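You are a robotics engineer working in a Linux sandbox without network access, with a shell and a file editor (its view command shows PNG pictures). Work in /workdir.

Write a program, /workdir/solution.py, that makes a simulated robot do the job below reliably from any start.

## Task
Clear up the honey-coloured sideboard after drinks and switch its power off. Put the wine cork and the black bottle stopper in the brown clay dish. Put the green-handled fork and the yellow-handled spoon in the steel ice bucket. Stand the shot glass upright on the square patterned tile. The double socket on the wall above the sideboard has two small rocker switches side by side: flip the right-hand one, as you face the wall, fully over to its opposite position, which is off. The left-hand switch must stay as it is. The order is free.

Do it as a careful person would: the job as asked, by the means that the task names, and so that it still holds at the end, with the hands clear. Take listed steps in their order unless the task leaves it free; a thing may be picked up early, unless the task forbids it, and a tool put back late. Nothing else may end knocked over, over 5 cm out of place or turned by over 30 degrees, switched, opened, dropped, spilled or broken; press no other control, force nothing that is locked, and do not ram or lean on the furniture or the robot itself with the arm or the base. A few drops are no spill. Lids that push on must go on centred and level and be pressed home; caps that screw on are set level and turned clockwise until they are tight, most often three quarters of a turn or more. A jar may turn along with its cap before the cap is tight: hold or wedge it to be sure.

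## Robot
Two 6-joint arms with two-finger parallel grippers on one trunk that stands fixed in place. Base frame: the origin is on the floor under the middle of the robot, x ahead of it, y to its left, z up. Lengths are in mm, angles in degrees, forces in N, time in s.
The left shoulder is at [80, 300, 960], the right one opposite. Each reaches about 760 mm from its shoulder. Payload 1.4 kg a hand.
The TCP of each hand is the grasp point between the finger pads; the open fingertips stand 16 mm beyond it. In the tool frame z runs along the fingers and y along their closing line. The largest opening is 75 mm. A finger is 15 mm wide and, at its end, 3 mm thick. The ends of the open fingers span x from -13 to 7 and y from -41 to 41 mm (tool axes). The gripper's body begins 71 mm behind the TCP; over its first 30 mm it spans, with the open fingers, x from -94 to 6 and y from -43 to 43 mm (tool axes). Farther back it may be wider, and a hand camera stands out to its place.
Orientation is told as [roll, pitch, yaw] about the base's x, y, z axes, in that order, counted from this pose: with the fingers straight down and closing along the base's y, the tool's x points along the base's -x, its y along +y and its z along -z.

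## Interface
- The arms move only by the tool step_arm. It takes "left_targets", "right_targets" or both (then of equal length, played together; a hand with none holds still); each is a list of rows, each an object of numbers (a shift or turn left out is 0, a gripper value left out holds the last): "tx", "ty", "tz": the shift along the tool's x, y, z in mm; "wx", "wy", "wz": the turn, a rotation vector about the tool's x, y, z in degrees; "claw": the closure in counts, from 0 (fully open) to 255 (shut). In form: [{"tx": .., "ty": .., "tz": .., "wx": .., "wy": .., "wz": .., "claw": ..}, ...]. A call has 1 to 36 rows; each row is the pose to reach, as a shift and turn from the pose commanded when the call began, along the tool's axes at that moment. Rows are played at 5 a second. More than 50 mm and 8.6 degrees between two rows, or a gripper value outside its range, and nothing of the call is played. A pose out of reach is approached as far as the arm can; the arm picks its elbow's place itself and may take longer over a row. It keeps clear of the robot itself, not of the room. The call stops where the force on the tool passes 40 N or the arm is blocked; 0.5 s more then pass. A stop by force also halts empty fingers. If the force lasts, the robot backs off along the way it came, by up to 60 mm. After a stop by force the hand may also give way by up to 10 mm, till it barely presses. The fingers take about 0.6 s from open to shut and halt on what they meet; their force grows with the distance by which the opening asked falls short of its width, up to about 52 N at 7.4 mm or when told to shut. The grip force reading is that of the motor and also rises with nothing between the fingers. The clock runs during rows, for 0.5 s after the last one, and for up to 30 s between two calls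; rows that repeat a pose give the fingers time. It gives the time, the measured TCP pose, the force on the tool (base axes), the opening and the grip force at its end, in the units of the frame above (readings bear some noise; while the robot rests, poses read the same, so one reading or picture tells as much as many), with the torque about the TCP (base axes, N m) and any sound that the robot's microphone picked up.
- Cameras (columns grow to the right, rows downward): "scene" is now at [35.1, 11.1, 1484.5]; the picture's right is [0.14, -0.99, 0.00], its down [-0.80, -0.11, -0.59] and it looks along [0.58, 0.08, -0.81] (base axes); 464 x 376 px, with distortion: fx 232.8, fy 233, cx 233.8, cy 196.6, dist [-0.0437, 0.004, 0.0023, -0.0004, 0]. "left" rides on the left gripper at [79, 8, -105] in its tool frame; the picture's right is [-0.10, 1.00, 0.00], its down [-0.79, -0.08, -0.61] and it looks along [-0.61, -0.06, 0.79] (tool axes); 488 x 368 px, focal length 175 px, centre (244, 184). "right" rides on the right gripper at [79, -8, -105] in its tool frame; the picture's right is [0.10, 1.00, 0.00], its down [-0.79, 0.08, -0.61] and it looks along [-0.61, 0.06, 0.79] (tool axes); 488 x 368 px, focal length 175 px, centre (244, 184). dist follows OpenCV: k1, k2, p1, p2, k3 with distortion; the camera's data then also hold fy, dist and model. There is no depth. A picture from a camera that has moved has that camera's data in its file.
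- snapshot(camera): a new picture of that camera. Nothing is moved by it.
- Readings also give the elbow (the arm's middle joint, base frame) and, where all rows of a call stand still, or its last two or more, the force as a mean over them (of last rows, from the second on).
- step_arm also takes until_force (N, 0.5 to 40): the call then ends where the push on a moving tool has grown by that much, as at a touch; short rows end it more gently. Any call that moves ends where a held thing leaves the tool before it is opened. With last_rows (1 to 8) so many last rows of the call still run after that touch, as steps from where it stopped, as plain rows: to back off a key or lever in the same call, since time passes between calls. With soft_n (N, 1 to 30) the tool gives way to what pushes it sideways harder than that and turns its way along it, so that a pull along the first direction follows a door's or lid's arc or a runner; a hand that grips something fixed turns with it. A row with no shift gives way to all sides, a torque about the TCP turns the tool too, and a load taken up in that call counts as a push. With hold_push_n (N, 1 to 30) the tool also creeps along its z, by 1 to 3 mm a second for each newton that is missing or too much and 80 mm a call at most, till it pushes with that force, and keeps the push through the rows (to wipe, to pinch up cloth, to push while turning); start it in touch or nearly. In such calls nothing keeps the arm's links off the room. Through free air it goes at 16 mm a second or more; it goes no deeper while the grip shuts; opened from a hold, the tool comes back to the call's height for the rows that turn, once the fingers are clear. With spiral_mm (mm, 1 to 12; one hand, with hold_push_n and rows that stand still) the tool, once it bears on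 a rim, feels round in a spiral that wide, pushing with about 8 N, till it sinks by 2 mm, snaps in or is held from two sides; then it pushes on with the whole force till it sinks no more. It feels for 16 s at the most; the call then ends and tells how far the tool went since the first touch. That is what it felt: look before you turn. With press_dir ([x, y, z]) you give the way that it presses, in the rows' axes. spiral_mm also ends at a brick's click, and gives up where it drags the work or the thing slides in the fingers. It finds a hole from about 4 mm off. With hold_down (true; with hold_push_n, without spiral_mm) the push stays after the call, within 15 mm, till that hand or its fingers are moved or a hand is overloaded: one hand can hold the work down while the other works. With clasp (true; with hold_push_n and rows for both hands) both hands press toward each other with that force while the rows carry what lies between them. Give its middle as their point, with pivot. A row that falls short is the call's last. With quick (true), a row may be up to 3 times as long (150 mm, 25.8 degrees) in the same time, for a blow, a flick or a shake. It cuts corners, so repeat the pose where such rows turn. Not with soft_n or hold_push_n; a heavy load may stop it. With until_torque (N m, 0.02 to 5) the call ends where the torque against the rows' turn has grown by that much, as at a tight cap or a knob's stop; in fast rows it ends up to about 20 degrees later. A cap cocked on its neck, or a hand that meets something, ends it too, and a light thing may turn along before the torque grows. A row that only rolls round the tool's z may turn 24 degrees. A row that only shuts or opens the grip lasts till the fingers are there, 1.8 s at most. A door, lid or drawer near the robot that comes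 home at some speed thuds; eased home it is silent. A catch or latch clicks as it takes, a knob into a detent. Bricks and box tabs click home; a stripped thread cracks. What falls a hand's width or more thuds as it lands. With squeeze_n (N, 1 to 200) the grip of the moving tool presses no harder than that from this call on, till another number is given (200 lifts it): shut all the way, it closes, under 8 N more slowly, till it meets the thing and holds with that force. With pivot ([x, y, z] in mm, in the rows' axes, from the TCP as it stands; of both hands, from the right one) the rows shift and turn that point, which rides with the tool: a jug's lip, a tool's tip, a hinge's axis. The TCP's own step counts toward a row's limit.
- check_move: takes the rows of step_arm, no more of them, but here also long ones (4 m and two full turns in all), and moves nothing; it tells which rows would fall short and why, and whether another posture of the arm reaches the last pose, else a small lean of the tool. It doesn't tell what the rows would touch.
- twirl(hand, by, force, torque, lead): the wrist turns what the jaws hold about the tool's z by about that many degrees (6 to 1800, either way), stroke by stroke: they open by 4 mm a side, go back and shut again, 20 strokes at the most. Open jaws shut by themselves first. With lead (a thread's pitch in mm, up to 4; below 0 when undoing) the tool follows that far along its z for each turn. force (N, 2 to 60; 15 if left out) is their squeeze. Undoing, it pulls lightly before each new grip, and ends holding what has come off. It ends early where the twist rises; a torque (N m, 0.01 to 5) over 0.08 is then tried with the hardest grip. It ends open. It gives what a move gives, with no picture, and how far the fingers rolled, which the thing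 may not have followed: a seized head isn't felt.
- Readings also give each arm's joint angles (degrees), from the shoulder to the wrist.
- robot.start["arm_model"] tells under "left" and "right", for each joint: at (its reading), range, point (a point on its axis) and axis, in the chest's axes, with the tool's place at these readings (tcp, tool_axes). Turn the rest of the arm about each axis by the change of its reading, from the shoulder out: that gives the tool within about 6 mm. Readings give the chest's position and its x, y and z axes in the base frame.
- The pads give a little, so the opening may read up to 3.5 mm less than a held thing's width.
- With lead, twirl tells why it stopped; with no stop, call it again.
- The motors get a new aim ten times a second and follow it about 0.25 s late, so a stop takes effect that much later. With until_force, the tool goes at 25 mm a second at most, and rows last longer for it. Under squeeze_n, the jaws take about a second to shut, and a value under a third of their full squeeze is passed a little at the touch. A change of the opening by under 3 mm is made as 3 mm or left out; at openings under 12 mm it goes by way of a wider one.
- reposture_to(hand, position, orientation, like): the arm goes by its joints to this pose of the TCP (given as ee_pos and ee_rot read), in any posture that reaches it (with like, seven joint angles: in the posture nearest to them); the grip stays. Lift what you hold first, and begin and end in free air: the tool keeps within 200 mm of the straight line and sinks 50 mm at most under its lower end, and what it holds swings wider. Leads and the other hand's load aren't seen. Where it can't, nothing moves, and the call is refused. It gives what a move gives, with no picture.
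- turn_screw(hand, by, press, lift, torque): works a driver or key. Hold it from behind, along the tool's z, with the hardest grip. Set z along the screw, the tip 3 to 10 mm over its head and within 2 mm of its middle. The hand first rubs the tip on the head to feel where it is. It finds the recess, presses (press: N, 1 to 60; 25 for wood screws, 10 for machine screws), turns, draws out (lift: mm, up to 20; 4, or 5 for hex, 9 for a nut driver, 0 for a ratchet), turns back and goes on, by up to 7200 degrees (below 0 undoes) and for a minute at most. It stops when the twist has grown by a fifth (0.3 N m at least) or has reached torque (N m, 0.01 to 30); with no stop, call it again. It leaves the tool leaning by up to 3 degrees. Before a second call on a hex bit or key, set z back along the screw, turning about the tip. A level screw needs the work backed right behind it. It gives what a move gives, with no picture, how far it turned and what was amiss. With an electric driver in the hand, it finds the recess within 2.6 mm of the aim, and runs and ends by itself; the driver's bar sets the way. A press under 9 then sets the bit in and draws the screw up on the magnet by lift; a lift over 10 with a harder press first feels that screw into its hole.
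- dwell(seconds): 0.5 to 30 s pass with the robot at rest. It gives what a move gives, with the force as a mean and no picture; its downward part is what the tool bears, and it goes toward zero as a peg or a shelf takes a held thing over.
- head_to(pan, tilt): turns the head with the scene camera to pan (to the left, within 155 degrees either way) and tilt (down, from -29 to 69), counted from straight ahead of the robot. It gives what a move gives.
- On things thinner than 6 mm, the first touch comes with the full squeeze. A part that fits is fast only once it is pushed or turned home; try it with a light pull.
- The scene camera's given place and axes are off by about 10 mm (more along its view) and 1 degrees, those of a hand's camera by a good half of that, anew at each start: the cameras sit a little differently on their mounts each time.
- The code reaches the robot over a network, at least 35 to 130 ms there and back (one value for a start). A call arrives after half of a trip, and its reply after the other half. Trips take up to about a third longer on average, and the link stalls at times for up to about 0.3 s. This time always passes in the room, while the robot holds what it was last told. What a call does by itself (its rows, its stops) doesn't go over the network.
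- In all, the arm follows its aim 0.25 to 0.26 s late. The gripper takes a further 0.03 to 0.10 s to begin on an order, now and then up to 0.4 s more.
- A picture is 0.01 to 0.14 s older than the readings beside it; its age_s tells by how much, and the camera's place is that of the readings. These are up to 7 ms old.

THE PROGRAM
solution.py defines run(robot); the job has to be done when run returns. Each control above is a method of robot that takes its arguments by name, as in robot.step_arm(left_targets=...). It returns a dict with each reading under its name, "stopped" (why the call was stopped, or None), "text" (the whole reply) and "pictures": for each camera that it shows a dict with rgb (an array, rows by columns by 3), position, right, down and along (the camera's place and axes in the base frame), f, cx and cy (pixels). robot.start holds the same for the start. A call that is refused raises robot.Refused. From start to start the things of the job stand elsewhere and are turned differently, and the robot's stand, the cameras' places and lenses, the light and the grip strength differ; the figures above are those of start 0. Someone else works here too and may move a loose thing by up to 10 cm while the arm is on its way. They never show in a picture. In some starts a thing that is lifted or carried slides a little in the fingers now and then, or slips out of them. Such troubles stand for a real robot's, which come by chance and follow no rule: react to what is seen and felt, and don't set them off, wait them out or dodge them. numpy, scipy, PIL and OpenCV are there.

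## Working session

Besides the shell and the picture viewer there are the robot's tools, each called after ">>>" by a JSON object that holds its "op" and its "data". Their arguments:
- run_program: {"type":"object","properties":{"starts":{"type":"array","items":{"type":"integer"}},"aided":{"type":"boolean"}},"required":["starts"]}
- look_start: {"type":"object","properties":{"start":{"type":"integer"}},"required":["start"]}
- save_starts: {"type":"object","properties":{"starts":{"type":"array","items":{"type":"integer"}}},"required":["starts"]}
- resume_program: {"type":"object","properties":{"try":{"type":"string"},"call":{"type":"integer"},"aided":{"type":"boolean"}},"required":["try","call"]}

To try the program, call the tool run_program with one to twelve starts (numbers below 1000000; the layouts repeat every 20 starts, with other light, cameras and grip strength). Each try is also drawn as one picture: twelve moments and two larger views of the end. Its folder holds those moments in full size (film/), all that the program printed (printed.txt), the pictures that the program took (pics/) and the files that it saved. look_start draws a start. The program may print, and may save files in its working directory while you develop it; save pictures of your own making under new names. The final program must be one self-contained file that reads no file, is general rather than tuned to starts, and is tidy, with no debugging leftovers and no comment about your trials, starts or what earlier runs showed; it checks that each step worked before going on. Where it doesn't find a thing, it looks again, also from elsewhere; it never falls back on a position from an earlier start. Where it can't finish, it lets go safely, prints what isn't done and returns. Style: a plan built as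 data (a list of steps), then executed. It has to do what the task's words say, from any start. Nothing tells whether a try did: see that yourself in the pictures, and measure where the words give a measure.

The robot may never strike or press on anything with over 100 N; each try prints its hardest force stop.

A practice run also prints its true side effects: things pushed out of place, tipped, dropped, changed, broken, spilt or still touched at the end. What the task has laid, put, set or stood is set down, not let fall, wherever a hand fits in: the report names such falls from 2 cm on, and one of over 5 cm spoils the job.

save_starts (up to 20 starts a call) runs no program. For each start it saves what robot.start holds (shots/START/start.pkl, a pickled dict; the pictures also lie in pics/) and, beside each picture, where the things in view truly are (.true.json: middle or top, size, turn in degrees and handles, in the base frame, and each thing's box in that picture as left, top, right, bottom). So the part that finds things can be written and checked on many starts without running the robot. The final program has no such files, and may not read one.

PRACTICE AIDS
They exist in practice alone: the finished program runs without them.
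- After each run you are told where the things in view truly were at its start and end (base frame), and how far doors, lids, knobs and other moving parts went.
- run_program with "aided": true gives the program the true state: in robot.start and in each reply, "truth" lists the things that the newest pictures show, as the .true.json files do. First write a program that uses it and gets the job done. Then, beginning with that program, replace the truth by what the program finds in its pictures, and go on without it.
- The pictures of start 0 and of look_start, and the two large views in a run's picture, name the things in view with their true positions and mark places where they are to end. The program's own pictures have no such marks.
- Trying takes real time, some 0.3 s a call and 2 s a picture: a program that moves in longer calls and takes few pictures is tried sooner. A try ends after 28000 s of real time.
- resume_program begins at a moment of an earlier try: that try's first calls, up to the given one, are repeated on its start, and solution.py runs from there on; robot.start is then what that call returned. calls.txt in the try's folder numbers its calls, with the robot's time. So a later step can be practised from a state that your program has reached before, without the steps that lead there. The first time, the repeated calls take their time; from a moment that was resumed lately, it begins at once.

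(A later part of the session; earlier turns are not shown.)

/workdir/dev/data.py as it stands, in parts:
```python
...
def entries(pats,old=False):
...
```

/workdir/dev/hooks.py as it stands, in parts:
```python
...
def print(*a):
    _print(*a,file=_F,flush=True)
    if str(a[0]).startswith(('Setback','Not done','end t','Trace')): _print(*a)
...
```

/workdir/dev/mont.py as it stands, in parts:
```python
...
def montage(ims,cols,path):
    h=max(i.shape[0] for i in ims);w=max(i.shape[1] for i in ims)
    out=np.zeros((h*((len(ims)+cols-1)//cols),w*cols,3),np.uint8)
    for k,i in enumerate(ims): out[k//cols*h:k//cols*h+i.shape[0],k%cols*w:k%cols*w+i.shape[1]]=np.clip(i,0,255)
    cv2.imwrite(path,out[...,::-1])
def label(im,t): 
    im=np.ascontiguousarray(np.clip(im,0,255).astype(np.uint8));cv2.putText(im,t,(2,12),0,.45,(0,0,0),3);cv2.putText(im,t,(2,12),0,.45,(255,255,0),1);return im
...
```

```bash
cd /workdir && cat src/40_arm.py src/50_plan.py
```

```text
# ---------------------------------------------------------------- moving an arm

BRISK, STEADY, GENTLE = 32.0, 22.0, 10.0           # mm from row to row
TUCKED = np.array([0, -25, 100, 75, 0, 0.0])


class Arm:
    """Moves one arm along joint paths, makes up for its friction and knows where it is."""

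    BACKLASH = 0.14

    def __init__(self, robot, side):
        self.robot, self.side = robot, side
        self.linkage = Linkage(robot.start, side)
        self.parked = TUCKED + [65 if side == 'left' else -65, 0, 0, 0, 0, 0]
        self.friction = np.array([0.3, 0.7, 0.7, 0.5, 0.3, 0.3])
        self.aim = None
        self.read(robot.start)
        self.aim_known = True

    def read(self, reply):
        axes = Rotation.from_euler('xyz', reply[f'{self.side}_ee_rot'], degrees=True).as_matrix() @ FINGERS_DOWN
        self.joints = self.linkage.nominal_joints(pose(reply[f'{self.side}_ee_pos'], axes))
        if self.aim is None or reply.get('stopped'):
            self.aim, self.aim_known = self.joints.copy(), False
        self.joints[0] -= np.clip(self.aim[0] - self.joints[0], -self.BACKLASH, self.BACKLASH)
        self.opening = reply[f'{self.side}_opening']
        self.force = np.array(reply.get(f'{self.side}_mean force', reply[f'{self.side}_force']))
        self.clicked = 'click' in str(reply.get('heard', ''))
        self.reply = reply

    @property
    def tool(self):
        return self.linkage.tool(self.joints)

    def play(self, aims, opening=None, **options):
        """Sends one call whose rows are the tool poses for these joint aims."""
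        steps = inverse(self.linkage.nominal_tool(self.aim)) @ self.linkage.nominal_tool(np.array(aims))
        claw = {} if opening is None else {'claw': int(np.clip(255 * (1 - opening / FULL_OPEN), 0, 255))}
        rows = [dict(zip(('tx', 'ty', 'tz', 'wx', 'wy', 'wz'), map(float, row)), **claw)
                for row in np.c_[steps[:, :3, 3], turn_vector(steps[:, :3, :3])]]
        reply = self.robot.step_arm(**{f'{self.side}_targets': rows}, **options)
        self.aim = aims[-1]
        self.read(reply)
        if reply['stopped']:
            raise Setback(f'the {self.side} arm stopped: {reply["stopped"]}')

    def paced(self, waypoints, pace):
        """The path from here through the waypoints, cut into rows that start and end softly."""
        corners = np.vstack([self.joints, waypoints])
        path = np.concatenate([np.linspace(a, b, 20) for a, b in zip(corners, corners[1:])])
        tools = self.linkage.nominal_tool(path)
        steps = inverse(tools[:-1]) @ tools[1:]
        rows = np.max([np.linalg.norm(steps[:, :3, 3], axis=1) / pace,
                       np.linalg.norm(turn_vector(steps[:, :3, :3]), axis=1) / min(pace / 4, 6.5),
                       np.abs(np.diff(path, axis=0)).max(1) / min(pace / 4, 6.5)], axis=0)
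        progress = np.r_[0, np.cumsum(rows + 1e-9)]
        count = int(progress[-1] + 2)
        speeds = np.minimum(1, np.minimum(np.arange(count) + 1, count - np.arange(count)) / 2)
        times = np.r_[0, np.cumsum(speeds)] * progress[-1] / speeds.sum()
        return np.column_stack([np.interp(times, progress, column) for column in path.T])

    def move(self, waypoints, pace=BRISK, opening=None):
        """Follows the waypoints; each joint's aim leads by what its friction holds it back."""
        if np.isnan(waypoints).any():
            raise Setback(f'the {self.side} arm cannot reach')
        path = self.paced(waypoints, pace)
        lead, aims = self.aim - self.joints, []
        for before, here in zip(path, path[1:]):
            swung = np.clip(lead + 12 * (here - before), -self.friction, self.friction)
            lead = np.where((here - before) * (swung - lead) > 0, swung, lead)
            aims.append(here + lead)
        for part in np.array_split([*aims, aims[-1]], len(aims) // 24 + 1):
            self.play(part, opening)
        lag, last = self.aim - self.joints, path[-1] - path[max(len(path) - 4, 0)]
        if self.aim_known:
            self.friction = np.where((np.abs(last) > 0.5) & (lag * last > 0), np.minimum(np.abs(lag), 1.6), self.friction)

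    def glide(self, tool, pace=GENTLE):
        """Moves the tool along a straight line."""
        step = inverse(self.tool) @ tool
        parts = np.linspace(0, 1, 6)[1:, None]
        self.move(self.linkage.joints(self.tool @ pose(parts * step[:3, 3], turn(parts * turn_vector(step[:3, :3])))), pace)

    def settle(self, tool, tolerance=1.2):
        """Glides to the pose and corrects what is left."""
        for _ in range(4):
            self.glide(tool)
            miss = inverse(tool) @ self.tool
            if np.linalg.norm(miss[:3, 3]) < tolerance and np.linalg.norm(turn_vector(miss[:3, :3])) < 1.5:
                return

    def grip(self, opening, squeeze=200):
        self.play([self.aim] * 3, opening, squeeze_n=squeeze)

    def retake_aim(self):
        """After a stop the commanded pose is only roughly known; this sets it anew. For free air only."""
        if self.aim_known:
            return
        tool = self.linkage.nominal_tool(self.aim)
        angles = Rotation.from_matrix(tool[:3, :3] @ FINGERS_DOWN).as_euler('xyz', degrees=True)
        try:
            reply = self.robot.reposture_to(hand=self.side, position=tool[:3, 3].tolist(), orientation=angles.tolist(),
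                                            like=list(self.reply[f'{self.side}_joint angles']))
        except self.robot.Refused:
            return
        self.aim_known = True
        self.read(reply)

    def balls(self, joints, opening, load=None):
        """Hand, load and links as balls (..., n, 4) at these joint values."""
        tools = self.linkage.tool(joints)
        hand = hand_balls(opening) if load is None else np.r_[hand_balls(opening), load]
        bones = self.linkage.bones(joints)
        parts = np.linspace(0, 1, 5)[:, None]
        links = bones[..., 1:2, :] * parts + bones[..., 2:, :] * (1 - parts)
        return np.concatenate([placed_balls(tools, hand), np.insert(links, 3, 62, axis=-1)], -2)


# ---------------------------------------------------------------- planning grasps, placings and routes

HOVER = 70.0                             # how far the hand waits behind a grasp, for a close look
LEAST_GAP = 2.0


@dataclass(frozen=True)
class Grasps:
    """Tool poses that take a thing, with the thing's pose in the tool's frame and what speaks against each."""
    tools: np.ndarray
    in_hand: np.ndarray
    costs: np.ndarray

    def __getitem__(self, which):
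        return Grasps(self.tools[which], self.in_hand[which], self.costs[which])


@dataclass(frozen=True)
class Place:
    """Spots for a thing with what speaks against each, the height of their rim, and how it is to lie there."""
    spots: np.ndarray
    costs: np.ndarray
    rim: float
    manner: object


@dataclass(frozen=True)
class Transfer:
    """The tool's poses at the grasp, above the place and at the place."""
    arm: Arm
    grasp: np.ndarray
    in_hand: np.ndarray
    over: np.ndarray
    down: np.ndarray
    cost: float


def tilt_of(vectors):
    return np.degrees(np.arccos(np.clip(vectors[..., 2], -1, 1)))


def within(values, limit, scale):
    return np.where(np.abs(values) <= limit, (values / scale) ** 2, np.inf)


def shortfall(values, enough, scale):
    return (np.maximum(enough - values, 0) / scale) ** 2


def as_usual(kind, axes):
    """Manner: just as the thing usually rests."""
    roll = tilt_of(-axes[..., 0]) % 180 if kind.flat else 0
    return within(tilt_of(axes[..., 2]) - kind.tilts[0], 5, 3) + within(wrap(2 * roll) / 2, 5, 3)


def any_way(kind, axes):
    """Manner: at best as the thing can rest, but it may also topple a little."""
    return within(np.abs(tilt_of(axes[..., 2])[..., None] - kind.tilts[:1 + (kind is STOPPER)]).min(-1), 50, 10)


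def head_down(kind, axes):
    """Manner: on its head end, leaning a little."""
    return within(tilt_of(-axes[..., 2]) - 20, 15, 8)


def tool_axes(headings, tilts, slants):
    """Fingers that close across the heading, tilted toward it and slanted sideways."""
    return about(2, headings) @ about(0, slants) @ about(1, -tilts) @ FINGERS_DOWN


def backed(tools, distance):
    return tools @ pose([0, 0, -distance])


def open_width(kind):
    return min(kind.grip_width + (20 if kind.flat else 32), FULL_OPEN)


def release_width(kind):
    return kind.grip_width + 14


def lift_for_fingertips(tools, opening, floor):
    """How far the tools have to rise for the fingertips to stay above the floor."""
    corners = [(x, y * (opening / 2 + 3), 16) for x in (-4, 6) for y in (-1, 1)]
    return np.maximum(floor - carry(tools, corners)[..., 2].min(-1), 0)


def reach_cost(arm, stations):
    """Joint values for series of tool poses (n, stations), and what speaks against each series."""
    joints = arm.linkage.joints(stations)
    slack = np.minimum(arm.linkage.slack(joints), np.nan_to_num(joints[..., 2]) - 10).min(-1)
    twist = (np.nan_to_num(joints[..., 4:]) ** 2 / [60 ** 2, 130 ** 2]).sum(-1).max(-1)
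    return joints, np.where(slack > 3, shortfall(slack, 25, 10) + twist, np.inf)


def hand_gap(arm, joints, opening, space):
    """The least gap round the arm at any of the stations; only the fingers may come down to the sideboard."""
    balls = arm.balls(joints, opening)
    return np.minimum(space.gap_to_things(balls), space.gap_to_room(balls[..., balls[0, 0, :, 3] > 6, :]) + 6).min(-1)


def gap_cost(gaps):
    return np.where(gaps >= LEAST_GAP, shortfall(gaps, 12, 4), np.inf)


def plan_grasps(arm, thing, space):
    """The best grasp for each way in which the thing's axis can lie in the hand."""
    kind, tilts = thing.kind, np.arange(-37.5, 56, 7.5)
    if thing.standing:
        headings, tilts, slants = combinations(np.arange(0, 360, 15), tilts, [0])
    else:
        headings, tilts, slants = combinations(bearing(thing.axis) + np.array([0, 180]), tilts,
                                               [-8, 0, 8] if kind.flat else [-24, -12, 0, 12, 24])
    axes = tool_axes(headings, tilts, slants)
    tools = pose(thing.position + kind.grip_place * thing.axis - kind.grip_depth * axes[:, :, 2], axes)
    floor = carry(thing.pose, kind.corners)[:, 2].min() + (0 if kind.flat else 2)
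    tools = shifted(tools, lift_for_fingertips(tools, open_width(kind), floor)[:, None] * UP)
    stations = np.stack([tools, *[backed(tools, d) for d in (15, 35, HOVER)], shifted(tools, 35 * UP)], 1)
    joints, costs = reach_cost(arm, stations)
    costs += ((tilts - 5) / 30) ** 2 + (slants / (5 if kind.flat else 12)) ** 2
    costs += np.abs(np.nan_to_num(joints[:, 3] - arm.joints)).max(1) / 200
    fit = np.isfinite(costs)
    if fit.any():
        costs[fit] += gap_cost(hand_gap(arm, joints[fit], open_width(kind), space))
    grasps = Grasps(tools, inverse(tools) @ thing.pose, costs)[np.argsort(costs)[:np.isfinite(costs).sum()]]
    return grasps[np.unique(np.rint(grasps.in_hand[:, :3, 2] * 20) + 0, axis=0, return_index=True)[1]]


def plan_transfer(arm, kind, grasps, place, space):
    """The cheapest way to bring the thing to the place with one of the grasps, or None."""
    headings, tilts, slants = combinations(np.arange(0, 360, 15), np.arange(-37.5, 85, 7.5), np.arange(-45, 46, 15))
    held = tool_axes(headings, tilts, slants) @ grasps.in_hand[:, None, :3, :3]
    costs = grasps.costs[:, None] + place.manner(kind, held) + (slants / 20) ** 2
    grasp, attitude = np.repeat(np.nonzero(np.isfinite(costs)), len(place.spots), axis=1)
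    spot = np.arange(len(grasp)) % len(place.spots)
    downs = kind.resting(place.spots[spot], held[grasp, attitude]) @ inverse(grasps.in_hand)[grasp]
    drops = lift_for_fingertips(downs, release_width(kind), place.spots[spot, 2])
    downs = shifted(downs, drops[:, None] * UP)
    costs = costs[grasp, attitude] + place.costs[spot] + within(drops, 12, 4) + reach_cost(arm, downs[:, None])[1]
    order, best = np.argsort(costs)[:np.isfinite(costs).sum()], None
    for some in np.array_split(order, len(order) // 250 + 1):
        if not len(some) or (best and costs[some[0]] > best.cost - 1.5):
            break
        rise = (place.rim + 22 - place.spots[spot[some], 2:]) * UP
        stations = np.stack([*[shifted(downs[some], part * rise) for part in (0, 0.25, 0.6, 1)],
                             backed(downs[some], 20), backed(downs[some], 55)], 1)
        joints, reach = reach_cost(arm, stations)
        fit = np.isfinite(reach)
        if not fit.any():
            continue
        some, stations = some[fit], stations[fit]
        load = placed_balls(stations[:, :4] @ grasps.in_hand[grasp[some], None], thing_balls(kind))
        load[..., 2] = np.maximum(load[..., 2], place.spots[spot[some], 2, None, None] + 14)
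        gaps = np.minimum(hand_gap(arm, joints[fit], release_width(kind), space), space.gap_to_things(load).min(-1))
        totals = costs[some] + reach[fit] / 2 + gap_cost(gaps)
        i = totals.argmin()
        if totals[i] < (best.cost if best else np.inf):
            chosen = grasps[grasp[some[i]]]
            best = Transfer(arm, chosen.tools, chosen.in_hand, stations[i, 3], stations[i, 0], totals[i])
    return best


def plan_press(arm, spot, inward, space):
    """The cost and the tool pose with which the leading edge of the shut fingers meets a spot on the wall."""
    headings, tilts = combinations(np.arange(-40, 41, 5), [70, 76, 102, 108, 114])
    axes = tool_axes(headings + bearing(inward), tilts, 0 * tilts)
    edges = np.c_[np.where(tilts > 90, 5.5, -3.5), 0 * tilts, np.full_like(tilts, 16)]
    tools = pose(spot - (axes @ edges[..., None])[..., 0], axes)
    joints, costs = reach_cost(arm, np.stack([shifted(tools, depth * inward) for depth in (-HOVER, -30, 2)], 1))
    costs += (headings / 20) ** 2 + ((tilts - 90) / 25) ** 2
    fit = np.isfinite(costs)
    if fit.any():
        costs[fit] += gap_cost(space.gap_to_things(arm.balls(joints[fit], 0)).min(-1))
    return costs.min(), tools[costs.argmin()]


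def plan_route(arm, goal, space, opening, load=None):
    """Waypoints to the goal's joint values: the arm folds up on the way only as far as it has to."""
    if np.isnan(goal).any():
        raise Setback(f'the {arm.side} arm cannot reach')
    folding = np.array([0, 1, 1, 1, 0, 0])
    first, second = (part[:, None] for part in combinations(*[[0, 0.08, 0.18, 0.35, 0.6, 1]] * 2))
    corners = np.broadcast_arrays(arm.joints, arm.joints + first * folding * (TUCKED - arm.joints),
                                  goal + second * folding * (TUCKED - goal), goal)
    paths = np.concatenate([np.linspace(a, b, count, axis=1)
                            for a, b, count in zip(corners, corners[1:], (7, 24, 7))], 1)
    balls = arm.balls(paths, opening, load)
    gaps = np.minimum(space.gap_to_things(balls), space.gap_to_room(balls))
    tips = arm.linkage.tool(paths)[..., :3, 3]
    lengths = np.linalg.norm(np.diff(balls[..., :3], axis=1), axis=-1).max(-1)
    strain = 1 + shortfall(gaps, 35 if load is None else 22, 6) + (load is not None) * (tips[..., 2] - TOP) / 100
    costs = np.where(gaps.min(1) >= np.minimum(gaps[:, [0, -1]].min(1) - 2, 6), (lengths * strain[:, 1:]).sum(1), np.inf)
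    if not np.isfinite(costs.min()):
        raise Setback(f'the {arm.side} arm finds no free way')
    return np.array([corner[costs.argmin()] for corner in corners[1:]])


def place_in(holder):
    """The place that the dish, the bucket or the tile offers."""
    floor = holder.position + FLOORS[holder.kind] * UP
    rim = holder.position[2] + holder.kind.places.max()
    ring = heading(np.arange(0, 360, 45.0))
    if holder.kind is TILE:
        return Place(np.r_[[floor], floor + 10 * ring], np.r_[0, np.full(8, 3)], rim + 10, as_usual)
    if holder.kind is BUCKET:
        spots, costs = np.r_[[floor], floor + 12 * ring[::2]], np.r_[0, np.full(4, 0.5)]
        return Place(np.r_[spots, spots + 7 * UP], np.r_[costs, costs + 2], rim, head_down)
    return Place(np.r_[[floor], floor + 25 * ring], np.r_[8, 1.5 * ring[:, 0] ** 2], rim, any_way)


def place_on_mat(mat, space, wanted, pointing=None):
    """Free spots on the mat near the wanted one; cutlery is to point roughly the given way."""
    spots = mat.point(*combinations(np.arange(70, 240, 30), np.arange(70, MAT_LENGTH, 30)))
    costs = (np.linalg.norm(spots - wanted, axis=1) / 90) ** 2 + shortfall(space.points.query(spots)[0], 80, 20)
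    best = np.argsort(costs)[:20]

    def manner(kind, axes):
        if pointing is None or not kind.flat:
            return as_usual(kind, axes)
        return as_usual(kind, axes) + within(wrap(bearing(axes[..., 2]) - pointing), 95, 35)

    return Place(spots[best], costs[best], TOP + 15, manner)
```

```bash
cd /workdir && cat src/60_job.py src/70_steps.py; cat dev/hooks.py dev/stub_see.py dev/data.py dev/seetest.py dev/mont.py dev/layouts.py dev/lib.py build.sh
```

```text
# ---------------------------------------------------------------- looking, taking and setting down

# Hand poses from which an arm is calibrated: swing, reach, height, tilt, wrist yaw and roll.
LOOKOUTS = [(10, 340, 200, 5, 0, 0), (-10, 400, 190, 20, 0, 90), (10, 420, 220, 35, -20, 55), (0, 450, 200, 45, 0, 0),
            (-10, 420, 220, 35, 20, -55), (10, 400, 190, 20, 0, -90), (-12, 350, 180, 0, 18, -30),
            (12, 440, 190, 25, -18, 30)]
SQUEEZE = 20.0


def is_near(tool, other, distance, angle):
    step = inverse(tool) @ other
    return np.linalg.norm(step[:3, 3]) < distance and np.linalg.norm(turn_vector(step[:3, :3])) < angle


class Job:
    """The robot with all that it knows of the sideboard."""

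    def __init__(self, robot):
        self.robot = robot
        self.arms = [Arm(robot, side) for side in ('left', 'right')]
        self.mat, self.socket, self.head_correction = None, None, np.eye(4)
        self.things, self.clutter = {}, np.zeros((0, 3))
        self.in_bucket, self.relaid, self.switched = set(), set(), False
        self.working, self.load = None, None           # the arm that is out, and the thing in its tool's frame

    # ---- looking

    def picture(self, camera):
        return View(self.robot.snapshot(camera=camera)['pictures'][camera])

    def head_view(self):
        view = self.picture('scene')
        view.pose = view.stated @ self.head_correction
        if self.working:
            hide_arm(view, self.working, self.load)
        return view

    def turn_head(self, point):
        way = point - self.robot.start['pictures']['scene']['position']
        self.robot.head_to(pan=float(bearing(way)), tilt=float(tilt_of(unit(way)) - 90))

    def hand_view(self, arm):
        """A picture from the arm's camera; the mat's edges in it improve the arm's calibration."""
        view, linkage = self.picture(arm.side), arm.linkage
        view.joints = arm.joints
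        linkage.place_view(view)
        if linkage.sightings:
            linkage.sightings += [(view.joints, *sighting) for sighting in self.mat.sight_edges(view, 1.5)]
            linkage.learn(self.mat)
            linkage.place_view(view)
        hide_hand(view, arm, self.load)
        return view

    def survey(self):
        """With the hands out of the way, finds everything anew."""
        self.park()
        sight = Sight(self.head_view(), self.mat)
        self.things = sight.find_all()
        self.clutter = sight.find_clutter(self.things)

    def look(self, arm, needed):
        """Measures the things in the hand camera's view anew; tells whether the needed one is among them."""
        seen = Sight(self.hand_view(arm), self.mat).follow_all(self.things)
        self.things.update(seen)
        return needed in seen

    def measure_socket(self, arm):
        socket = find_socket_closely(self.hand_view(arm), self.mat, self.socket)
        if socket is None:
            raise Setback('the socket is not where it seemed to be')
        self.socket = socket

    def get_ready(self):
        for arm in self.arms:
            arm.move([TUCKED, arm.parked], opening=FULL_OPEN)
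        views = []
        for pan in (0, 20, -20, 40, -40):
            self.robot.head_to(pan=pan, tilt=50)
            views.append(self.picture('scene'))
            self.mat = find_mat(views[-1])
            if self.mat:
                break
        else:
            raise Setback('the sideboard is not in sight')
        self.turn_head(self.mat.point(MAT_DEPTH, 250))
        self.head_correction = head_correction([*views, self.picture('scene')], self.mat)
        self.socket = find_socket(self.head_view(), self.mat)
        self.survey()

    def calibrate(self, arm):
        linkage, views = arm.linkage, []
        middle = bearing(self.mat.point(120, 170) - linkage.shoulder)
        for swing, reach, height, tilt, yaw, roll in LOOKOUTS:
            spot = linkage.shoulder * [1, 1, 0] + reach * heading(middle + swing) + (TOP + height) * UP
            tool = pose(spot, tool_axes(middle + swing, tilt, yaw) @ about(2, roll))
            if linkage.slack(linkage.joints(tool)) > 2:
                self.travel(arm, tool, FULL_OPEN)
                views.append(self.hand_view(arm))
        tips = find_fingertips(views, views[0].project(carry(linkage.tool(views[0].joints), linkage.SIGHTED_TIPS)))
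        linkage.tips = None if tips is None else views[0].rays(tips)
        for tolerance in (9, 2):
            linkage.sightings = []
            for view in views:
                linkage.place_view(view)
                linkage.sightings += [(view.joints, *sighting) for sighting in self.mat.sight_edges(view, tolerance)]
            linkage.learn(self.mat)
        if len(linkage.sightings) < 16:
            linkage.sightings = []
            raise Setback(f'the {arm.side} hand camera does not find the edges of the mat')

    # ---- moving

    def space(self, without=None):
        wall = MAT_DEPTH + 60 if self.socket is None else self.mat.local(self.socket)[0]
        return Space(self.mat, wall, [thing for thing in self.things.values() if thing.kind is not without], self.clutter)

    def travel(self, arm, tool, opening=None):
        if self.working is not arm:
            self.park()
        self.working = arm
        load = self.load and placed_balls(self.load.pose, thing_balls(self.load.kind))
        route = plan_route(arm, arm.linkage.joints(tool), self.space(), max(opening or 0, arm.opening), load)
        arm.move(route, STEADY if self.load else BRISK, opening)

    def park(self):
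        arm = self.working
        if arm:
            arm.move(plan_route(arm, arm.parked, self.space(), arm.opening))
            self.working = None
            arm.retake_aim()

    def withdraw(self):
        """Draws the hand straight back and up, as far as it can reach."""
        arm = self.working
        for away in (lambda tool: backed(tool, 30), lambda tool: shifted(tool, 35 * UP)):
            if arm.linkage.slack(arm.linkage.joints(away(arm.tool))) > 0:
                arm.glide(away(arm.tool), STEADY)

    # ---- taking and setting down

    def thing(self, kind):
        if kind not in self.things:
            raise Setback(f'the {kind.name} is not in sight')
        return self.things[kind]

    def best_transfer(self, kind, place, arms):
        thing, transfers = self.thing(kind), []
        for arm in arms:
            transfers.append(plan_transfer(arm, kind, plan_grasps(arm, thing, self.space()), place, self.space(kind)))
        return min(filter(None, transfers), key=lambda transfer: transfer.cost, default=None)

    def take(self, arm, kind, place):
        """Takes the thing with a grasp that suits the place it is meant for."""
        for attempt in range(4):
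            transfer = self.best_transfer(kind, place(), [arm])
            if not transfer:
                raise Setback(f'no way to take the {kind.name}')
            if attempt and is_near(arm.tool, backed(transfer.grasp, HOVER), 20, 12):
                break
            self.travel(arm, backed(transfer.grasp, HOVER), open_width(kind))
            if not self.look(arm, kind):
                raise Setback(f'the {kind.name} is not where it was')
        else:
            raise Setback(f'the {kind.name} does not stay put')
        arm.settle(backed(transfer.grasp, HOVER), 4)
        for distance in (30, 0):
            before = self.things[kind]
            arm.settle(backed(before.pose @ inverse(transfer.in_hand), distance))
            if distance and (not self.look(arm, kind) or self.things[kind].distance(before) > 8):
                raise Setback(f'the {kind.name} has moved')
        arm.grip(0, SQUEEZE)
        if not kind.grip_width / 2 < arm.opening < kind.grip_width + 6:
            raise Setback(f'the fingers missed the {kind.name}')
        in_hand = inverse(arm.tool) @ self.things.pop(kind).pose
        self.load = Thing(kind, shifted(transfer.in_hand, (in_hand - transfer.in_hand)[:3, 3] * [1, 0, 1]))
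        arm.glide(shifted(arm.tool, 35 * UP))
        self.check_hold()

    def check_hold(self):
        if self.working.opening < self.load.kind.grip_width / 3:
            raise Setback(f'the {self.load.kind.name} slipped out')

    def find_holder(self, kind):
        """Makes sure, with a full hand, where the dish, bucket or tile is; tells whether it has stayed put."""
        if kind is None:
            return True
        before = self.thing(kind)
        if not self.look(self.working, kind):
            found = Sight(self.head_view(), self.mat).find(kind, self.things)
            if not found:
                raise Setback(f'the {kind.name} is not where it was')
            self.things[kind] = found
        return np.linalg.norm(self.things[kind].position - before.position) < 8

    def set_down(self, place, holder=None):
        """Carries the load to the place, lowers it there and lets go."""
        arm, kind = self.working, self.load.kind
        held = Grasps(arm.tool[None], self.load.pose[None], np.zeros(1))
        for attempt in range(5):
            transfer = plan_transfer(arm, kind, held, place(), self.space())
            if not transfer:
                raise Setback(f'no way to set the {kind.name} down')
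            if attempt and is_near(arm.tool, transfer.over, 20, 12):
                arm.settle(transfer.over, 3)
                arm.settle(shifted(transfer.down, (transfer.over - transfer.down)[:3, 3] * 0.45), 3)
                if self.find_holder(holder):
                    break
                arm.glide(transfer.over)
            else:
                self.travel(arm, transfer.over)
                self.find_holder(holder)
            self.check_hold()
        else:
            raise Setback(f'the place for the {kind.name} does not stay put')
        arm.settle(transfer.down)
        self.check_hold()
        arm.grip(release_width(kind))
        self.load = None
        if holder is not BUCKET:
            self.things[kind] = Thing(kind, arm.tool @ transfer.in_hand)
        arm.glide(backed(arm.tool, 55))

    def recover(self):
        """After a setback: sets down what is still held and draws the hand back."""
        arm = self.working
        if arm and self.load and arm.opening > self.load.kind.grip_width / 3:
            self.set_down(lambda: place_on_mat(self.mat, self.space(), arm.tool[:3, 3]))
        elif arm:
            self.load = None
            if arm.opening < 50:
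                arm.grip(max(arm.opening + 14, 30))
            self.withdraw()


# ---------------------------------------------------------------- the plan

@dataclass(frozen=True)
class Put:
    """Step: bring a thing into the dish or the bucket, or onto the tile."""
    kind: Kind
    holder: Kind

    EASY = 9.0           # a transfer that costs more is first made easier by laying the thing elsewhere

    def __str__(self):
        return f'put the {self.kind.name} {"on" if self.holder is TILE else "in"} the {self.holder.name}'

    def is_done(self, job):
        thing, holder = job.things.get(self.kind), job.things.get(self.holder)
        if self.holder is BUCKET:
            return self.kind in job.in_bucket and not thing
        if not thing or not holder:
            return False
        off = np.linalg.norm((thing.position - holder.position)[:2])
        return off < 22 and thing.axis[2] > 0.95 if self.holder is TILE else off < 52

    def carry_out(self, job):
        def goal():
            return place_in(job.thing(self.holder))

        def stopover():
            holder = job.thing(self.holder).position
            homeward = min(((arm.linkage.shoulder - holder) * [1, 1, 0] for arm in job.arms), key=np.linalg.norm)
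            return place_on_mat(job.mat, job.space(self.kind), holder + 210 * unit(homeward), bearing(homeward))

        job.in_bucket.discard(self.kind)
        direct = job.best_transfer(self.kind, goal(), job.arms)
        if (not direct or direct.cost > self.EASY) and (not direct or self.kind not in job.relaid):
            detour = job.best_transfer(self.kind, stopover(), job.arms)
            if detour and (not direct or detour.cost < direct.cost):
                job.relaid.add(self.kind)
                job.take(detour.arm, self.kind, stopover)
                job.set_down(stopover)
                return
        if not direct:
            raise Setback(f'no way to take the {self.kind.name}')
        job.take(direct.arm, self.kind, goal)
        job.set_down(goal, self.holder)
        if self.holder is BUCKET:
            job.in_bucket.add(self.kind)


class SwitchOff:
    """Step: press the raised half of the right-hand rocker until it snaps over."""

    HEIGHTS = (6.5, 9, 4.5, -6.5, -9)            # where to press, counted from the rocker's pivot
    MOST_FORCE = 34.0

    def __str__(self):
        return 'flip the right-hand switch'

    def is_done(self, job):
        return job.switched

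    def carry_out(self, job):
        inward = job.mat.inward

        def spot(height):
            return job.socket + RIGHT_ROCKER @ job.mat.frame[:3, :3].T + height * UP

        arm = min(job.arms, key=lambda arm: plan_press(arm, spot(0), inward, job.space())[0])
        for height in self.HEIGHTS:
            for distance in (HOVER, 35):
                cost, tool = plan_press(arm, spot(height), inward, job.space())
                if not np.isfinite(cost):
                    raise Setback('the switch is out of reach')
                job.travel(arm, shifted(tool, -distance * inward), 0)
                aimed_at = job.socket
                job.measure_socket(arm)
            tool = shifted(tool, job.socket - aimed_at)
            job.switched = self.press(arm, tool, inward)
            arm.glide(shifted(tool, -35 * inward))
            job.measure_socket(arm)
            if job.switched:
                return
        raise Setback('the switch does not flip')

    def press(self, arm, tool, inward):
        arm.settle(shifted(tool, -14 * inward), 1.5)
        arm.glide(shifted(tool, -3 * inward), GENTLE / 3)
        way = arm.linkage.joints(shifted(tool, -1 * inward)) - arm.linkage.joints(shifted(tool, -5 * inward))
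        way /= max(1, np.abs(way).max() / 2.5)
        for _ in range(10):
            if arm.clicked or -arm.force @ inward > self.MOST_FORCE or arm.aim[2] + way[2] < 0:
                break
            arm.play([arm.aim + way * part for part in (0.5, 1, 1, 1)])
        return arm.clicked


PLAN = [Put(FORK, BUCKET), Put(SPOON, BUCKET), Put(STOPPER, DISH), Put(CORK, DISH), Put(GLASS, TILE), SwitchOff()]


def attempt(job, action):
    try:
        action()
    except Setback as setback:
        print(f'Setback: {setback}')
        for _ in range(3):
            try:
                job.recover()
                break
            except Setback as further:
                print(f'Setback: {further}')
    job.survey()


def run(robot):
    job = Job(robot)
    job.get_ready()
    for arm in job.arms:
        job.calibrate(arm)
    job.survey()
    for _ in range(3):
        for step in PLAN:
            for _ in range(3):
                if not step.is_done(job):
                    attempt(job, lambda: step.carry_out(job))
    for step in PLAN:
        if not step.is_done(job):
            print(f'Not done: {step}')

# ======== DEV ONLY: logging
import pickle,time as _time,traceback
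np.set_printoptions(precision=1,suppress=True,linewidth=200)
_F=open('debug.txt','w');_print=print
def print(*a):
    _print(*a,file=_F,flush=True)
    if str(a[0]).startswith(('Setback','Not done','end t','Trace')): _print(*a)
MOVES=[];LOG=[];_S={'t':0,'job':None,'truth':None}
if 'TRUTH' not in globals(): TRUTH={};SHOWN=set()
def _note(r):
    _S['t']=r.get('t',_S['t'])
    if r.get('pictures') and r.get('truth'):
        SHOWN.clear()
        for t in r['truth']: TRUTH[t['name']]=t;SHOWN.add(t['name'])
class _Robot:
    def __init__(s,r): s.r=r;s.start=r.start;s.Refused=r.Refused;_note(r.start)
    def __getattr__(s,n):
        def call(**k):
            r=getattr(s.r,n)(**k);_note(r)
            if r.get('stopped'): print('  STOP',r['stopped'])
            for key in r:
                if 'sound' in key or 'hear' in key: print('  SOUND',key,r[key])
            if n=='snapshot': _S['pic']=r['pictures'][k['camera']]
            return r
        return call
def _wrap(cls,name,after):
    f=getattr(cls,name)
    def g(self,*a,**k):
        r=f(self,*a,**k);after(self,r,*a,**k);return r
    setattr(cls,name,g)
def _logview(job,view,arm=None):
    LOG.append(dict(t=_S['t'],side=arm.side if arm else 'scene',pic=_S['pic'],pose=view.pose.copy(),truth=dict(TRUTH),shown=set(SHOWN),mat=job.mat.frame,
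      tool=job.working.tool if job.working else None,bones=job.working.linkage.bones(job.working.joints) if job.working else None,opening=job.working.opening if job.working else None,
      load=(job.load.kind.name,job.load.pose) if job.load else None,things={k.name:t.pose for k,t in job.things.items()},socket=job.socket,calibrated=bool(arm and arm.linkage.sightings),phase=_S.get('phase')))
_wrap(Job,'hand_view',_logview);_wrap(Job,'head_view',_logview)
_wrap(Job,'calibrate',lambda j,r,a:print(f"{_S['t']:.0f} cal",a.side,len(a.linkage.sightings),'tips',a.linkage.tips is not None,a.linkage.errors[[3,4,5,6,7,8,12,13,14]],'res',np.percentile(a.linkage.learn(j.mat),[50,90,100])))
def _settled(a,r,tool,tol=1.2):
    m=inverse(tool)@a.tool
    if np.linalg.norm(m[:3,3])>tol+.5: print('  settle miss',(a.tool-tool)[:3,3],turn_vector(m[:3,:3]))
_wrap(Arm,'settle',_settled)
_wrap(Arm,'grip',lambda a,r,o,s=0:print(f"  {_S['t']:.0f} grip {o:.0f} ->",a.opening,a.reply[a.side+'_finger_force'],'at',a.tool[:3,3],'tilt',tilt_of(-a.tool[:3,2]).round()))
def _pre(cls,name,say):
    f=getattr(cls,name)
    def g(self,*a,**k):
        _S['phase']=say(self,*a,**k);print(f"{_S['t']:.0f}",_S['phase']);return f(self,*a,**k)
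    setattr(cls,name,g)
_pre(Job,'take',lambda j,arm,k,p:f'take {k.name} {arm.side} {j.things[k].position}')
_pre(Job,'set_down',lambda j,p,h=None:f'set_down {j.load.kind.name} {h.name if h else "mat"}')
_pre(SwitchOff,'carry_out',lambda s,j:'switch')
_play=Arm.play
def _p(a,aims,opening=None,**k):
    e=dict(side=a.side,t=_S['t'],j0=a.joints.copy(),aim0=a.aim.copy(),aims=np.array(aims),fr=a.friction.copy(),goal=_S.get('goal'),known=a.aim_known)
    try: _play(a,aims,opening,**k)
    finally:
        e.update(j1=a.joints.copy(),force=a.force);MOVES.append(e)
        if _S.get('phase')=='switch' and len(aims)==4: print('   press',a.tool[:3,3],a.force,a.clicked)
Arm.play=_p
_move=Arm.move
def _m(a,w,*r,**k):
    _S['goal']=np.array(w)[-1]
    try: _move(a,w,*r,**k)
    finally: _S['goal']=None
Arm.move=_m
_pre(SwitchOff,'press',lambda s,a,t,i:'switch')
_wrap(Arm,'retake_aim',lambda a,r:None if a.aim_known else print('  AIM UNKNOWN'))
_run=run
def run(robot):
    try: _run(_Robot(robot))
    except Exception: print('Traceback',traceback.format_exc()[-900:])
    finally:
        print('end t',_S['t'],'cpu',round(_time.process_time()));pickle.dump(LOG,open('log.pkl','wb'));pickle.dump(MOVES,open('moves.pkl','wb'))

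# ======== DEV ONLY: perception from truth
TRUTH={};SHOWN=set()
TN={CORK:'wine cork',STOPPER:'bottle stopper',FORK:'tapas fork',SPOON:'coffee spoon',GLASS:'shot glass',DISH:'clay cazuela',BUCKET:'ice bucket',TILE:'tile coaster'}
def true_thing(k,old=None):
    t=TRUTH[TN[k]];yaw=t['yaw'];tilt=k.tilts[0]
    if t['tilt']>30 and k in (FORK,SPOON) and t['foot_top_z'][1]>850: return None
    if t['tilt']>45 and k in (STOPPER,GLASS): tilt=k.tilts[1]
    if old is not None and k in(STOPPER,GLASS,DISH,BUCKET) and tilt==0: yaw=bearing(old.pose[:3,0])
    return Thing(k,k.resting(np.r_[t['centre'][:2],t['foot_top_z'][0]],about(2,yaw)@about(1,tilt)))
class Sight:
    def __init__(s,view,mat): s.view=view
    def find_all(s): return {k:t for k in KINDS if TN[k] in TRUTH for t in [true_thing(k)] if t and not (k in (FORK,SPOON) and np.linalg.norm(t.position[:2]-TRUTH['ice bucket']['centre'][:2])<50)}
    def follow_all(s,things): return {k:t for k,o in things.items() if TN[k] in SHOWN for t in [true_thing(k,o)] if t}
    def find(s,k,things): return true_thing(k)
    def find_clutter(s,things):
        P=[np.zeros((0,3))]
        for n,t in TRUTH.items():
            if any(w in n for w in('cup','lantern','candle')):
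                P+=[np.r_[t['centre'][:2],z]+heading(np.arange(0,360,10))*t['size'][0]/2 for z in np.arange(TOP,TOP+300,20)]
        return np.concatenate(P)
def hide_arm(*a): pass
def hide_hand(*a): pass
def find_mat(view):
    m=TRUTH['green table protector']['centre'];return Mat([m[0]-174,m[1]-595],0)
def find_socket(view,mat): return np.array(TRUTH['fourth socket switch']['centre'],float)+[0,15,0]
RIGHT_ROCKER=np.array([-3.,-15,0])
def find_socket_closely(view,mat,near): return find_socket(view,mat)
from lib import *
from mont import *
import glob,os,types
TN={'wine cork':'wine cork','bottle stopper':'bottle stopper','fork':'tapas fork','spoon':'coffee spoon','shot glass':'shot glass','clay dish':'clay cazuela','ice bucket':'ice bucket','tile':'tile coaster'}
def entries(pats,old=False):
    for p in pats:
        for f in sorted(glob.glob(f'/workdir/runs/{p}/log.pkl')):
            L=pickle.load(open(f,'rb'))
            if isinstance(L,dict): continue
            for i,e in enumerate(L):
                e['id']=f.split('/')[-2].replace('_start','s')+f':{i}';yield e
    if old:
        for i,(r,s,pic,T,th,M,o) in enumerate(pickle.load(open('/workdir/dev/views1.pkl','rb'))):
            m=th['green table protector']['centre'];F=np.eye(4);F[:3,3]=[m[0]-174,m[1]-595,763]
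            yield dict(id=f'o{r}:{i}',side=s,pic=pic,pose=T,truth=th,shown=set(th),mat=F,tool=T@np.linalg.inv(M),opening=o,load=None,calibrated=True,phase='cal',bones=None)
def true_thing(G,k,e):
    t=e['truth'].get(TN[k.name])
    if t is None: return None
    tilt=k.tilts[0]
    if t['tilt']>45 and len(k.tilts)>1: tilt=k.tilts[1]
    return G['Thing'](k,k.resting(np.r_[t['centre'][:2],t['foot_top_z'][0]],G['about'](2,t['yaw'])@G['about'](1,tilt)))
def rectified(G,v,centre,half,n=150):
    "crop around centre, turned so that world-up is up"
    z=G['unit'](centre-v.eye);x=G['unit'](np.cross(z,[0,0,1.]));y=np.cross(z,x);g=np.linspace(-half,half,n)
    P=centre+g[None,:,None]*x+g[:,None,None]*y;px=v.project(P)
    im=cv2.remap(v.rgb,px[...,0].astype(np.float32),px[...,1].astype(np.float32),cv2.INTER_CUBIC)
    def proj(Q):
        d=Q-v.eye;d=d*(np.linalg.norm(centre-v.eye)/(d@z))[...,None]+v.eye-centre
        return (np.stack([d@x,d@y],-1)/half+1)*(n-1)/2
    return im,proj,np.degrees(np.arcsin(-z[2]))
from data import *
import time
G=load('35');globals().update({k:v for k,v in G.items() if not k.startswith('__')})
BY={k.name:k for k in KINDS}
def mkview(e,gains={}):
    v=View(e['pic']);v.pose=e['pose'];mat=Mat(e['mat'][:2,3],bearing(e['mat'][:3,0]))
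    if e['tool'] is not None:
        hide_hand(v,e['tool'],e['opening'],Thing(BY[e['load'][0]],e['load'][1]) if e['load'] else None)
        if e['side']=='scene': hide_arm(v,e['bones'],e['tool'])
    key=(e['id'].split(':')[0],e['side']);g=colour_gains(v,mat.point(*combinations(np.arange(20,340,10),np.arange(20,700,10))))
    if g is not None: gains[key]=g
    v.rgb=v.rgb*gains.get(key,np.ones(3)).astype(np.float32)
    return v,mat
def err(t,tr):
    k=t.kind;d=t.position+k.grip_place*t.axis-tr.position-k.grip_place*tr.axis
    per=90 if k.square else 180 if k is CORK else 360
    a=0 if (t.standing and not k.square) else (bearing(t.pose[:3,0] if k.square else t.axis)-bearing(tr.pose[:3,0] if k.square else tr.axis)+per/2)%per-per/2
    return d,a
def draw(v,things,col=(255,0,255),z=1):
    im=cv2.resize(v.rgb,None,fx=z,fy=z,interpolation=cv2.INTER_CUBIC);im[cv2.resize(v.hidden.astype(np.uint8),None,fx=z,fy=z,interpolation=0)>0]*=.75
    for t in things:
        for _,_,S in LOOKS[t.kind][1]:
            for p in v.project(outline(v,[carry(t.pose,s) for s in S])[0]): cv2.circle(im,tuple(np.rint((p+.5)*z-.5).clip(-9,5000).astype(int).tolist()),0,col,-1)
    return im
def inbucket(k,e): return k in(FORK,SPOON) and e['truth'][TN[k.name]]['foot_top_z'][1]>830
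if __name__=='__main__':
    rng=np.random.default_rng(0);R={k:[] for k in KINDS};t0=time.time();n=0
    for e in entries(sys.argv[1:],True):
        if e['side']=='scene' or not e['calibrated'] or e['phase']=='switch': continue
        v,mat=mkview(e);S=Sight(v,mat);n+=1
        for k in KINDS:
            tr=true_thing(G,k,e)
            if tr is None or TN[k.name] not in e['shown'] or (e['load'] and e['load'][0]==k.name) or inbucket(k,e) or np.linalg.norm(tr.position-v.eye)>400: continue
            if S.scores(tr,np.zeros((1,3)),0)[1][0]<.4: continue
            sc,sh,t=S.refine(Thing(k,shifted(tr.pose,np.r_[rng.normal(size=2)*4,0])))
            off=Thing(k,shifted(tr.pose,heading(rng.uniform(0,360))*rng.uniform(45,100)));so,sho,_=S.refine(off)
            d,a=err(t,tr);ray=unit((tr.position-v.eye)*[1,1,0]);S.cover(t)
            R[k].append((sc,sh,d@ray,np.cross(ray,d)[2],a,so if sho>.4 else 0,e['id'],e['phase']))
    print('views',n,time.time()-t0)
    for k,r in R.items():
        A=np.array([x[:6] for x in r]);P=lambda x,p:np.percentile(x,p).round(2)
        print(k.name.ljust(15),len(A),'score',P(A[:,0],[0,5,50]),'false',P(A[:,5],[50,95,100]),'along',P(A[:,2],[5,50,95]),'side',P(abs(A[:,3]),[50,95]),'ang',P(abs(A[:,4]),[50,95]))
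        print('    ',[(x[6],round(x[0],2),round(x[1],1),round(np.hypot(x[2],x[3]))) for x in r if (np.hypot(x[2],x[3])>6 or x[0]<LOOKS[k][0])][:8].__repr__().replace('np.float64',''))
import pickle,numpy as np,cv2,sys
def montage(ims,cols,path):
    h=max(i.shape[0] for i in ims);w=max(i.shape[1] for i in ims)
    out=np.zeros((h*((len(ims)+cols-1)//cols),w*cols,3),np.uint8)
    for k,i in enumerate(ims): out[k//cols*h:k//cols*h+i.shape[0],k%cols*w:k%cols*w+i.shape[1]]=np.clip(i,0,255)
    cv2.imwrite(path,out[...,::-1])
def label(im,t): 
    im=np.ascontiguousarray(np.clip(im,0,255).astype(np.uint8));cv2.putText(im,t,(2,12),0,.45,(0,0,0),3);cv2.putText(im,t,(2,12),0,.45,(255,255,0),1);return im
if __name__=='__main__':
    L=pickle.load(open(f'/workdir/runs/{sys.argv[1]}/log.pkl','rb'))
    montage([label(L[int(i)]['pic']['rgb'][:300],f"{i} {L[int(i)]['phase']}") for i in sys.argv[2:]],3,'/workdir/view/m.png')
from lib import *
import json
NAMES={'wine cork':'CORK','bottle stopper':'STOPPER','tapas fork':'FORK','coffee spoon':'SPOON','shot glass':'GLASS','clay cazuela':'DISH','ice bucket':'BUCKET','tile coaster':'TILE'}
def layout(s):
    st=pickle.load(open(f'/workdir/shots/{s}/start.pkl','rb'));th={}
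    for c in('scene','left','right'):
        for t in json.load(open(f'/workdir/shots/{s}/pics/000_{c}.true.json'))['things']: th[t['name']]=t
    th.setdefault('green table protector',{'centre':[476,729,761]})
    return st,th
if __name__=='__main__':
  for s in range(20):
    st,th=layout(s);m=th['green table protector']['centre']
    print(s,'corner',int(m[0]-174),int(m[1]-595),'|',' '.join(f"{v[:4]}({th[n]['centre'][0]:.0f},{th[n]['centre'][1]:.0f}"+(f",{th[n]['yaw']:.0f})" if v in('CORK','FORK','SPOON') else ')') if n in th else v+'?' for n,v in NAMES.items()),'SW',[int(x) for x in th['fourth socket switch']['centre'][:2]] if 'fourth socket switch' in th else '?')
import glob,sys,pickle,numpy as np
np.set_printoptions(precision=2,suppress=True,linewidth=200)
def load(upto='99'):
    g={'__name__':'__main__'}
    for f in sorted(glob.glob('/workdir/src/*.py')):
        if f.split('/')[-1][:2]<=upto: exec(compile(open(f).read(),f,'exec'),g)
    return g
#!/bin/bash
# build.sh final | dev | stub
cd /workdir
case $1 in
 final) cat src/*.py > solution.py;;
 dev) cat src/*.py dev/hooks.py > solution.py;;
 stub) cat src/10* src/20* src/25* src/40* src/50* src/60* dev/stub_see.py src/70* dev/hooks.py > solution.py;;
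esac
python3 -m py_compile solution.py && wc -l solution.py
```

View /workdir/start0/pics/000_scene.png

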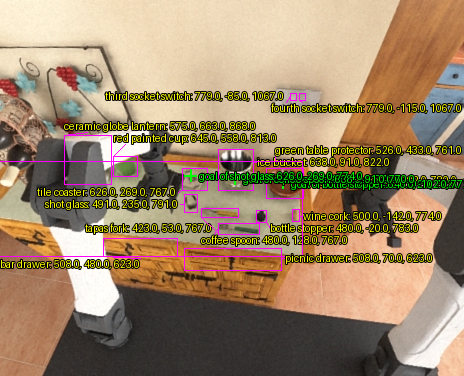

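```bash
cd /workdir/dev && cat > headviews.py <<'E'
from seetest import *
import json
def heads(pats=('0*',)):
    for e in entries(pats):
        if e['side']=='scene' and e['tool'] is None: yield e
if __name__=='__main__':
    seen={};ims=[]
    for e in heads():
        r=e['id'].split(':')[0];seen.setdefault(r,[]).append(e)
    for r,l in seen.items():
        print(r,len(l),[e['id'].split(':')[1] for e in l])
        ims.append(label(l[0]['pic']['rgb'],r))
    montage(ims[:6],3,'/workdir/view/m.png')
E
python3 headviews.py; ls ../runs/003_start1 ../runs/003_start1/pics | head -30; ls ../runs/005_start5/pics
```

```text
004s0 12 ['0', '1', '18', '23', '28', '31', '34', '37', '42', '47', '59', '64']
005s17 2 ['0', '1']
005s2 1 ['0']
005s5 2 ['0', '1']
005s6 11 ['0', '1', '18', '21', '26', '29', '34', '39', '44', '49', '53']
005s8 10 ['0', '1', '18', '23', '28', '33', '36', '41', '46', '50']
../runs/003_start1:
calls.txt
film
film.png
log.pkl
log2.pkl
pics
printed.txt
solution.py

../runs/003_start1/pics:
000_left.json
000_left.png
000_right.json
000_right.png
000_scene.json
000_scene.png
001_left.json
001_left.png
003_left.json
003_left.png
005_right.json
005_right.png
008_right.json
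008_right.png
011_scene.json
011_scene.png
015_left.json
015_left.png
017_left.json
000_left.json
000_left.png
000_right.json
000_right.png
000_scene.json
000_scene.png
005_scene.json
005_scene.png
007_scene.json
007_scene.png
008_scene.json
008_scene.png
009_scene.json
009_scene.png
011_left.json
011_left.png
014_left.json
014_left.png
016_left.json
016_left.png
019_left.json
019_left.png
021_left.json
021_left.png
024_left.json
024_left.png
026_left.json
026_left.png
029_left.json
029_left.png
033_right.json
033_right.png
036_right.json
036_right.png
038_right.json
038_right.png
041_right.json
041_right.png
043_right.json
043_right.png
046_right.json
046_right.png
048_right.json
048_right.png
051_right.json
051_right.png
```

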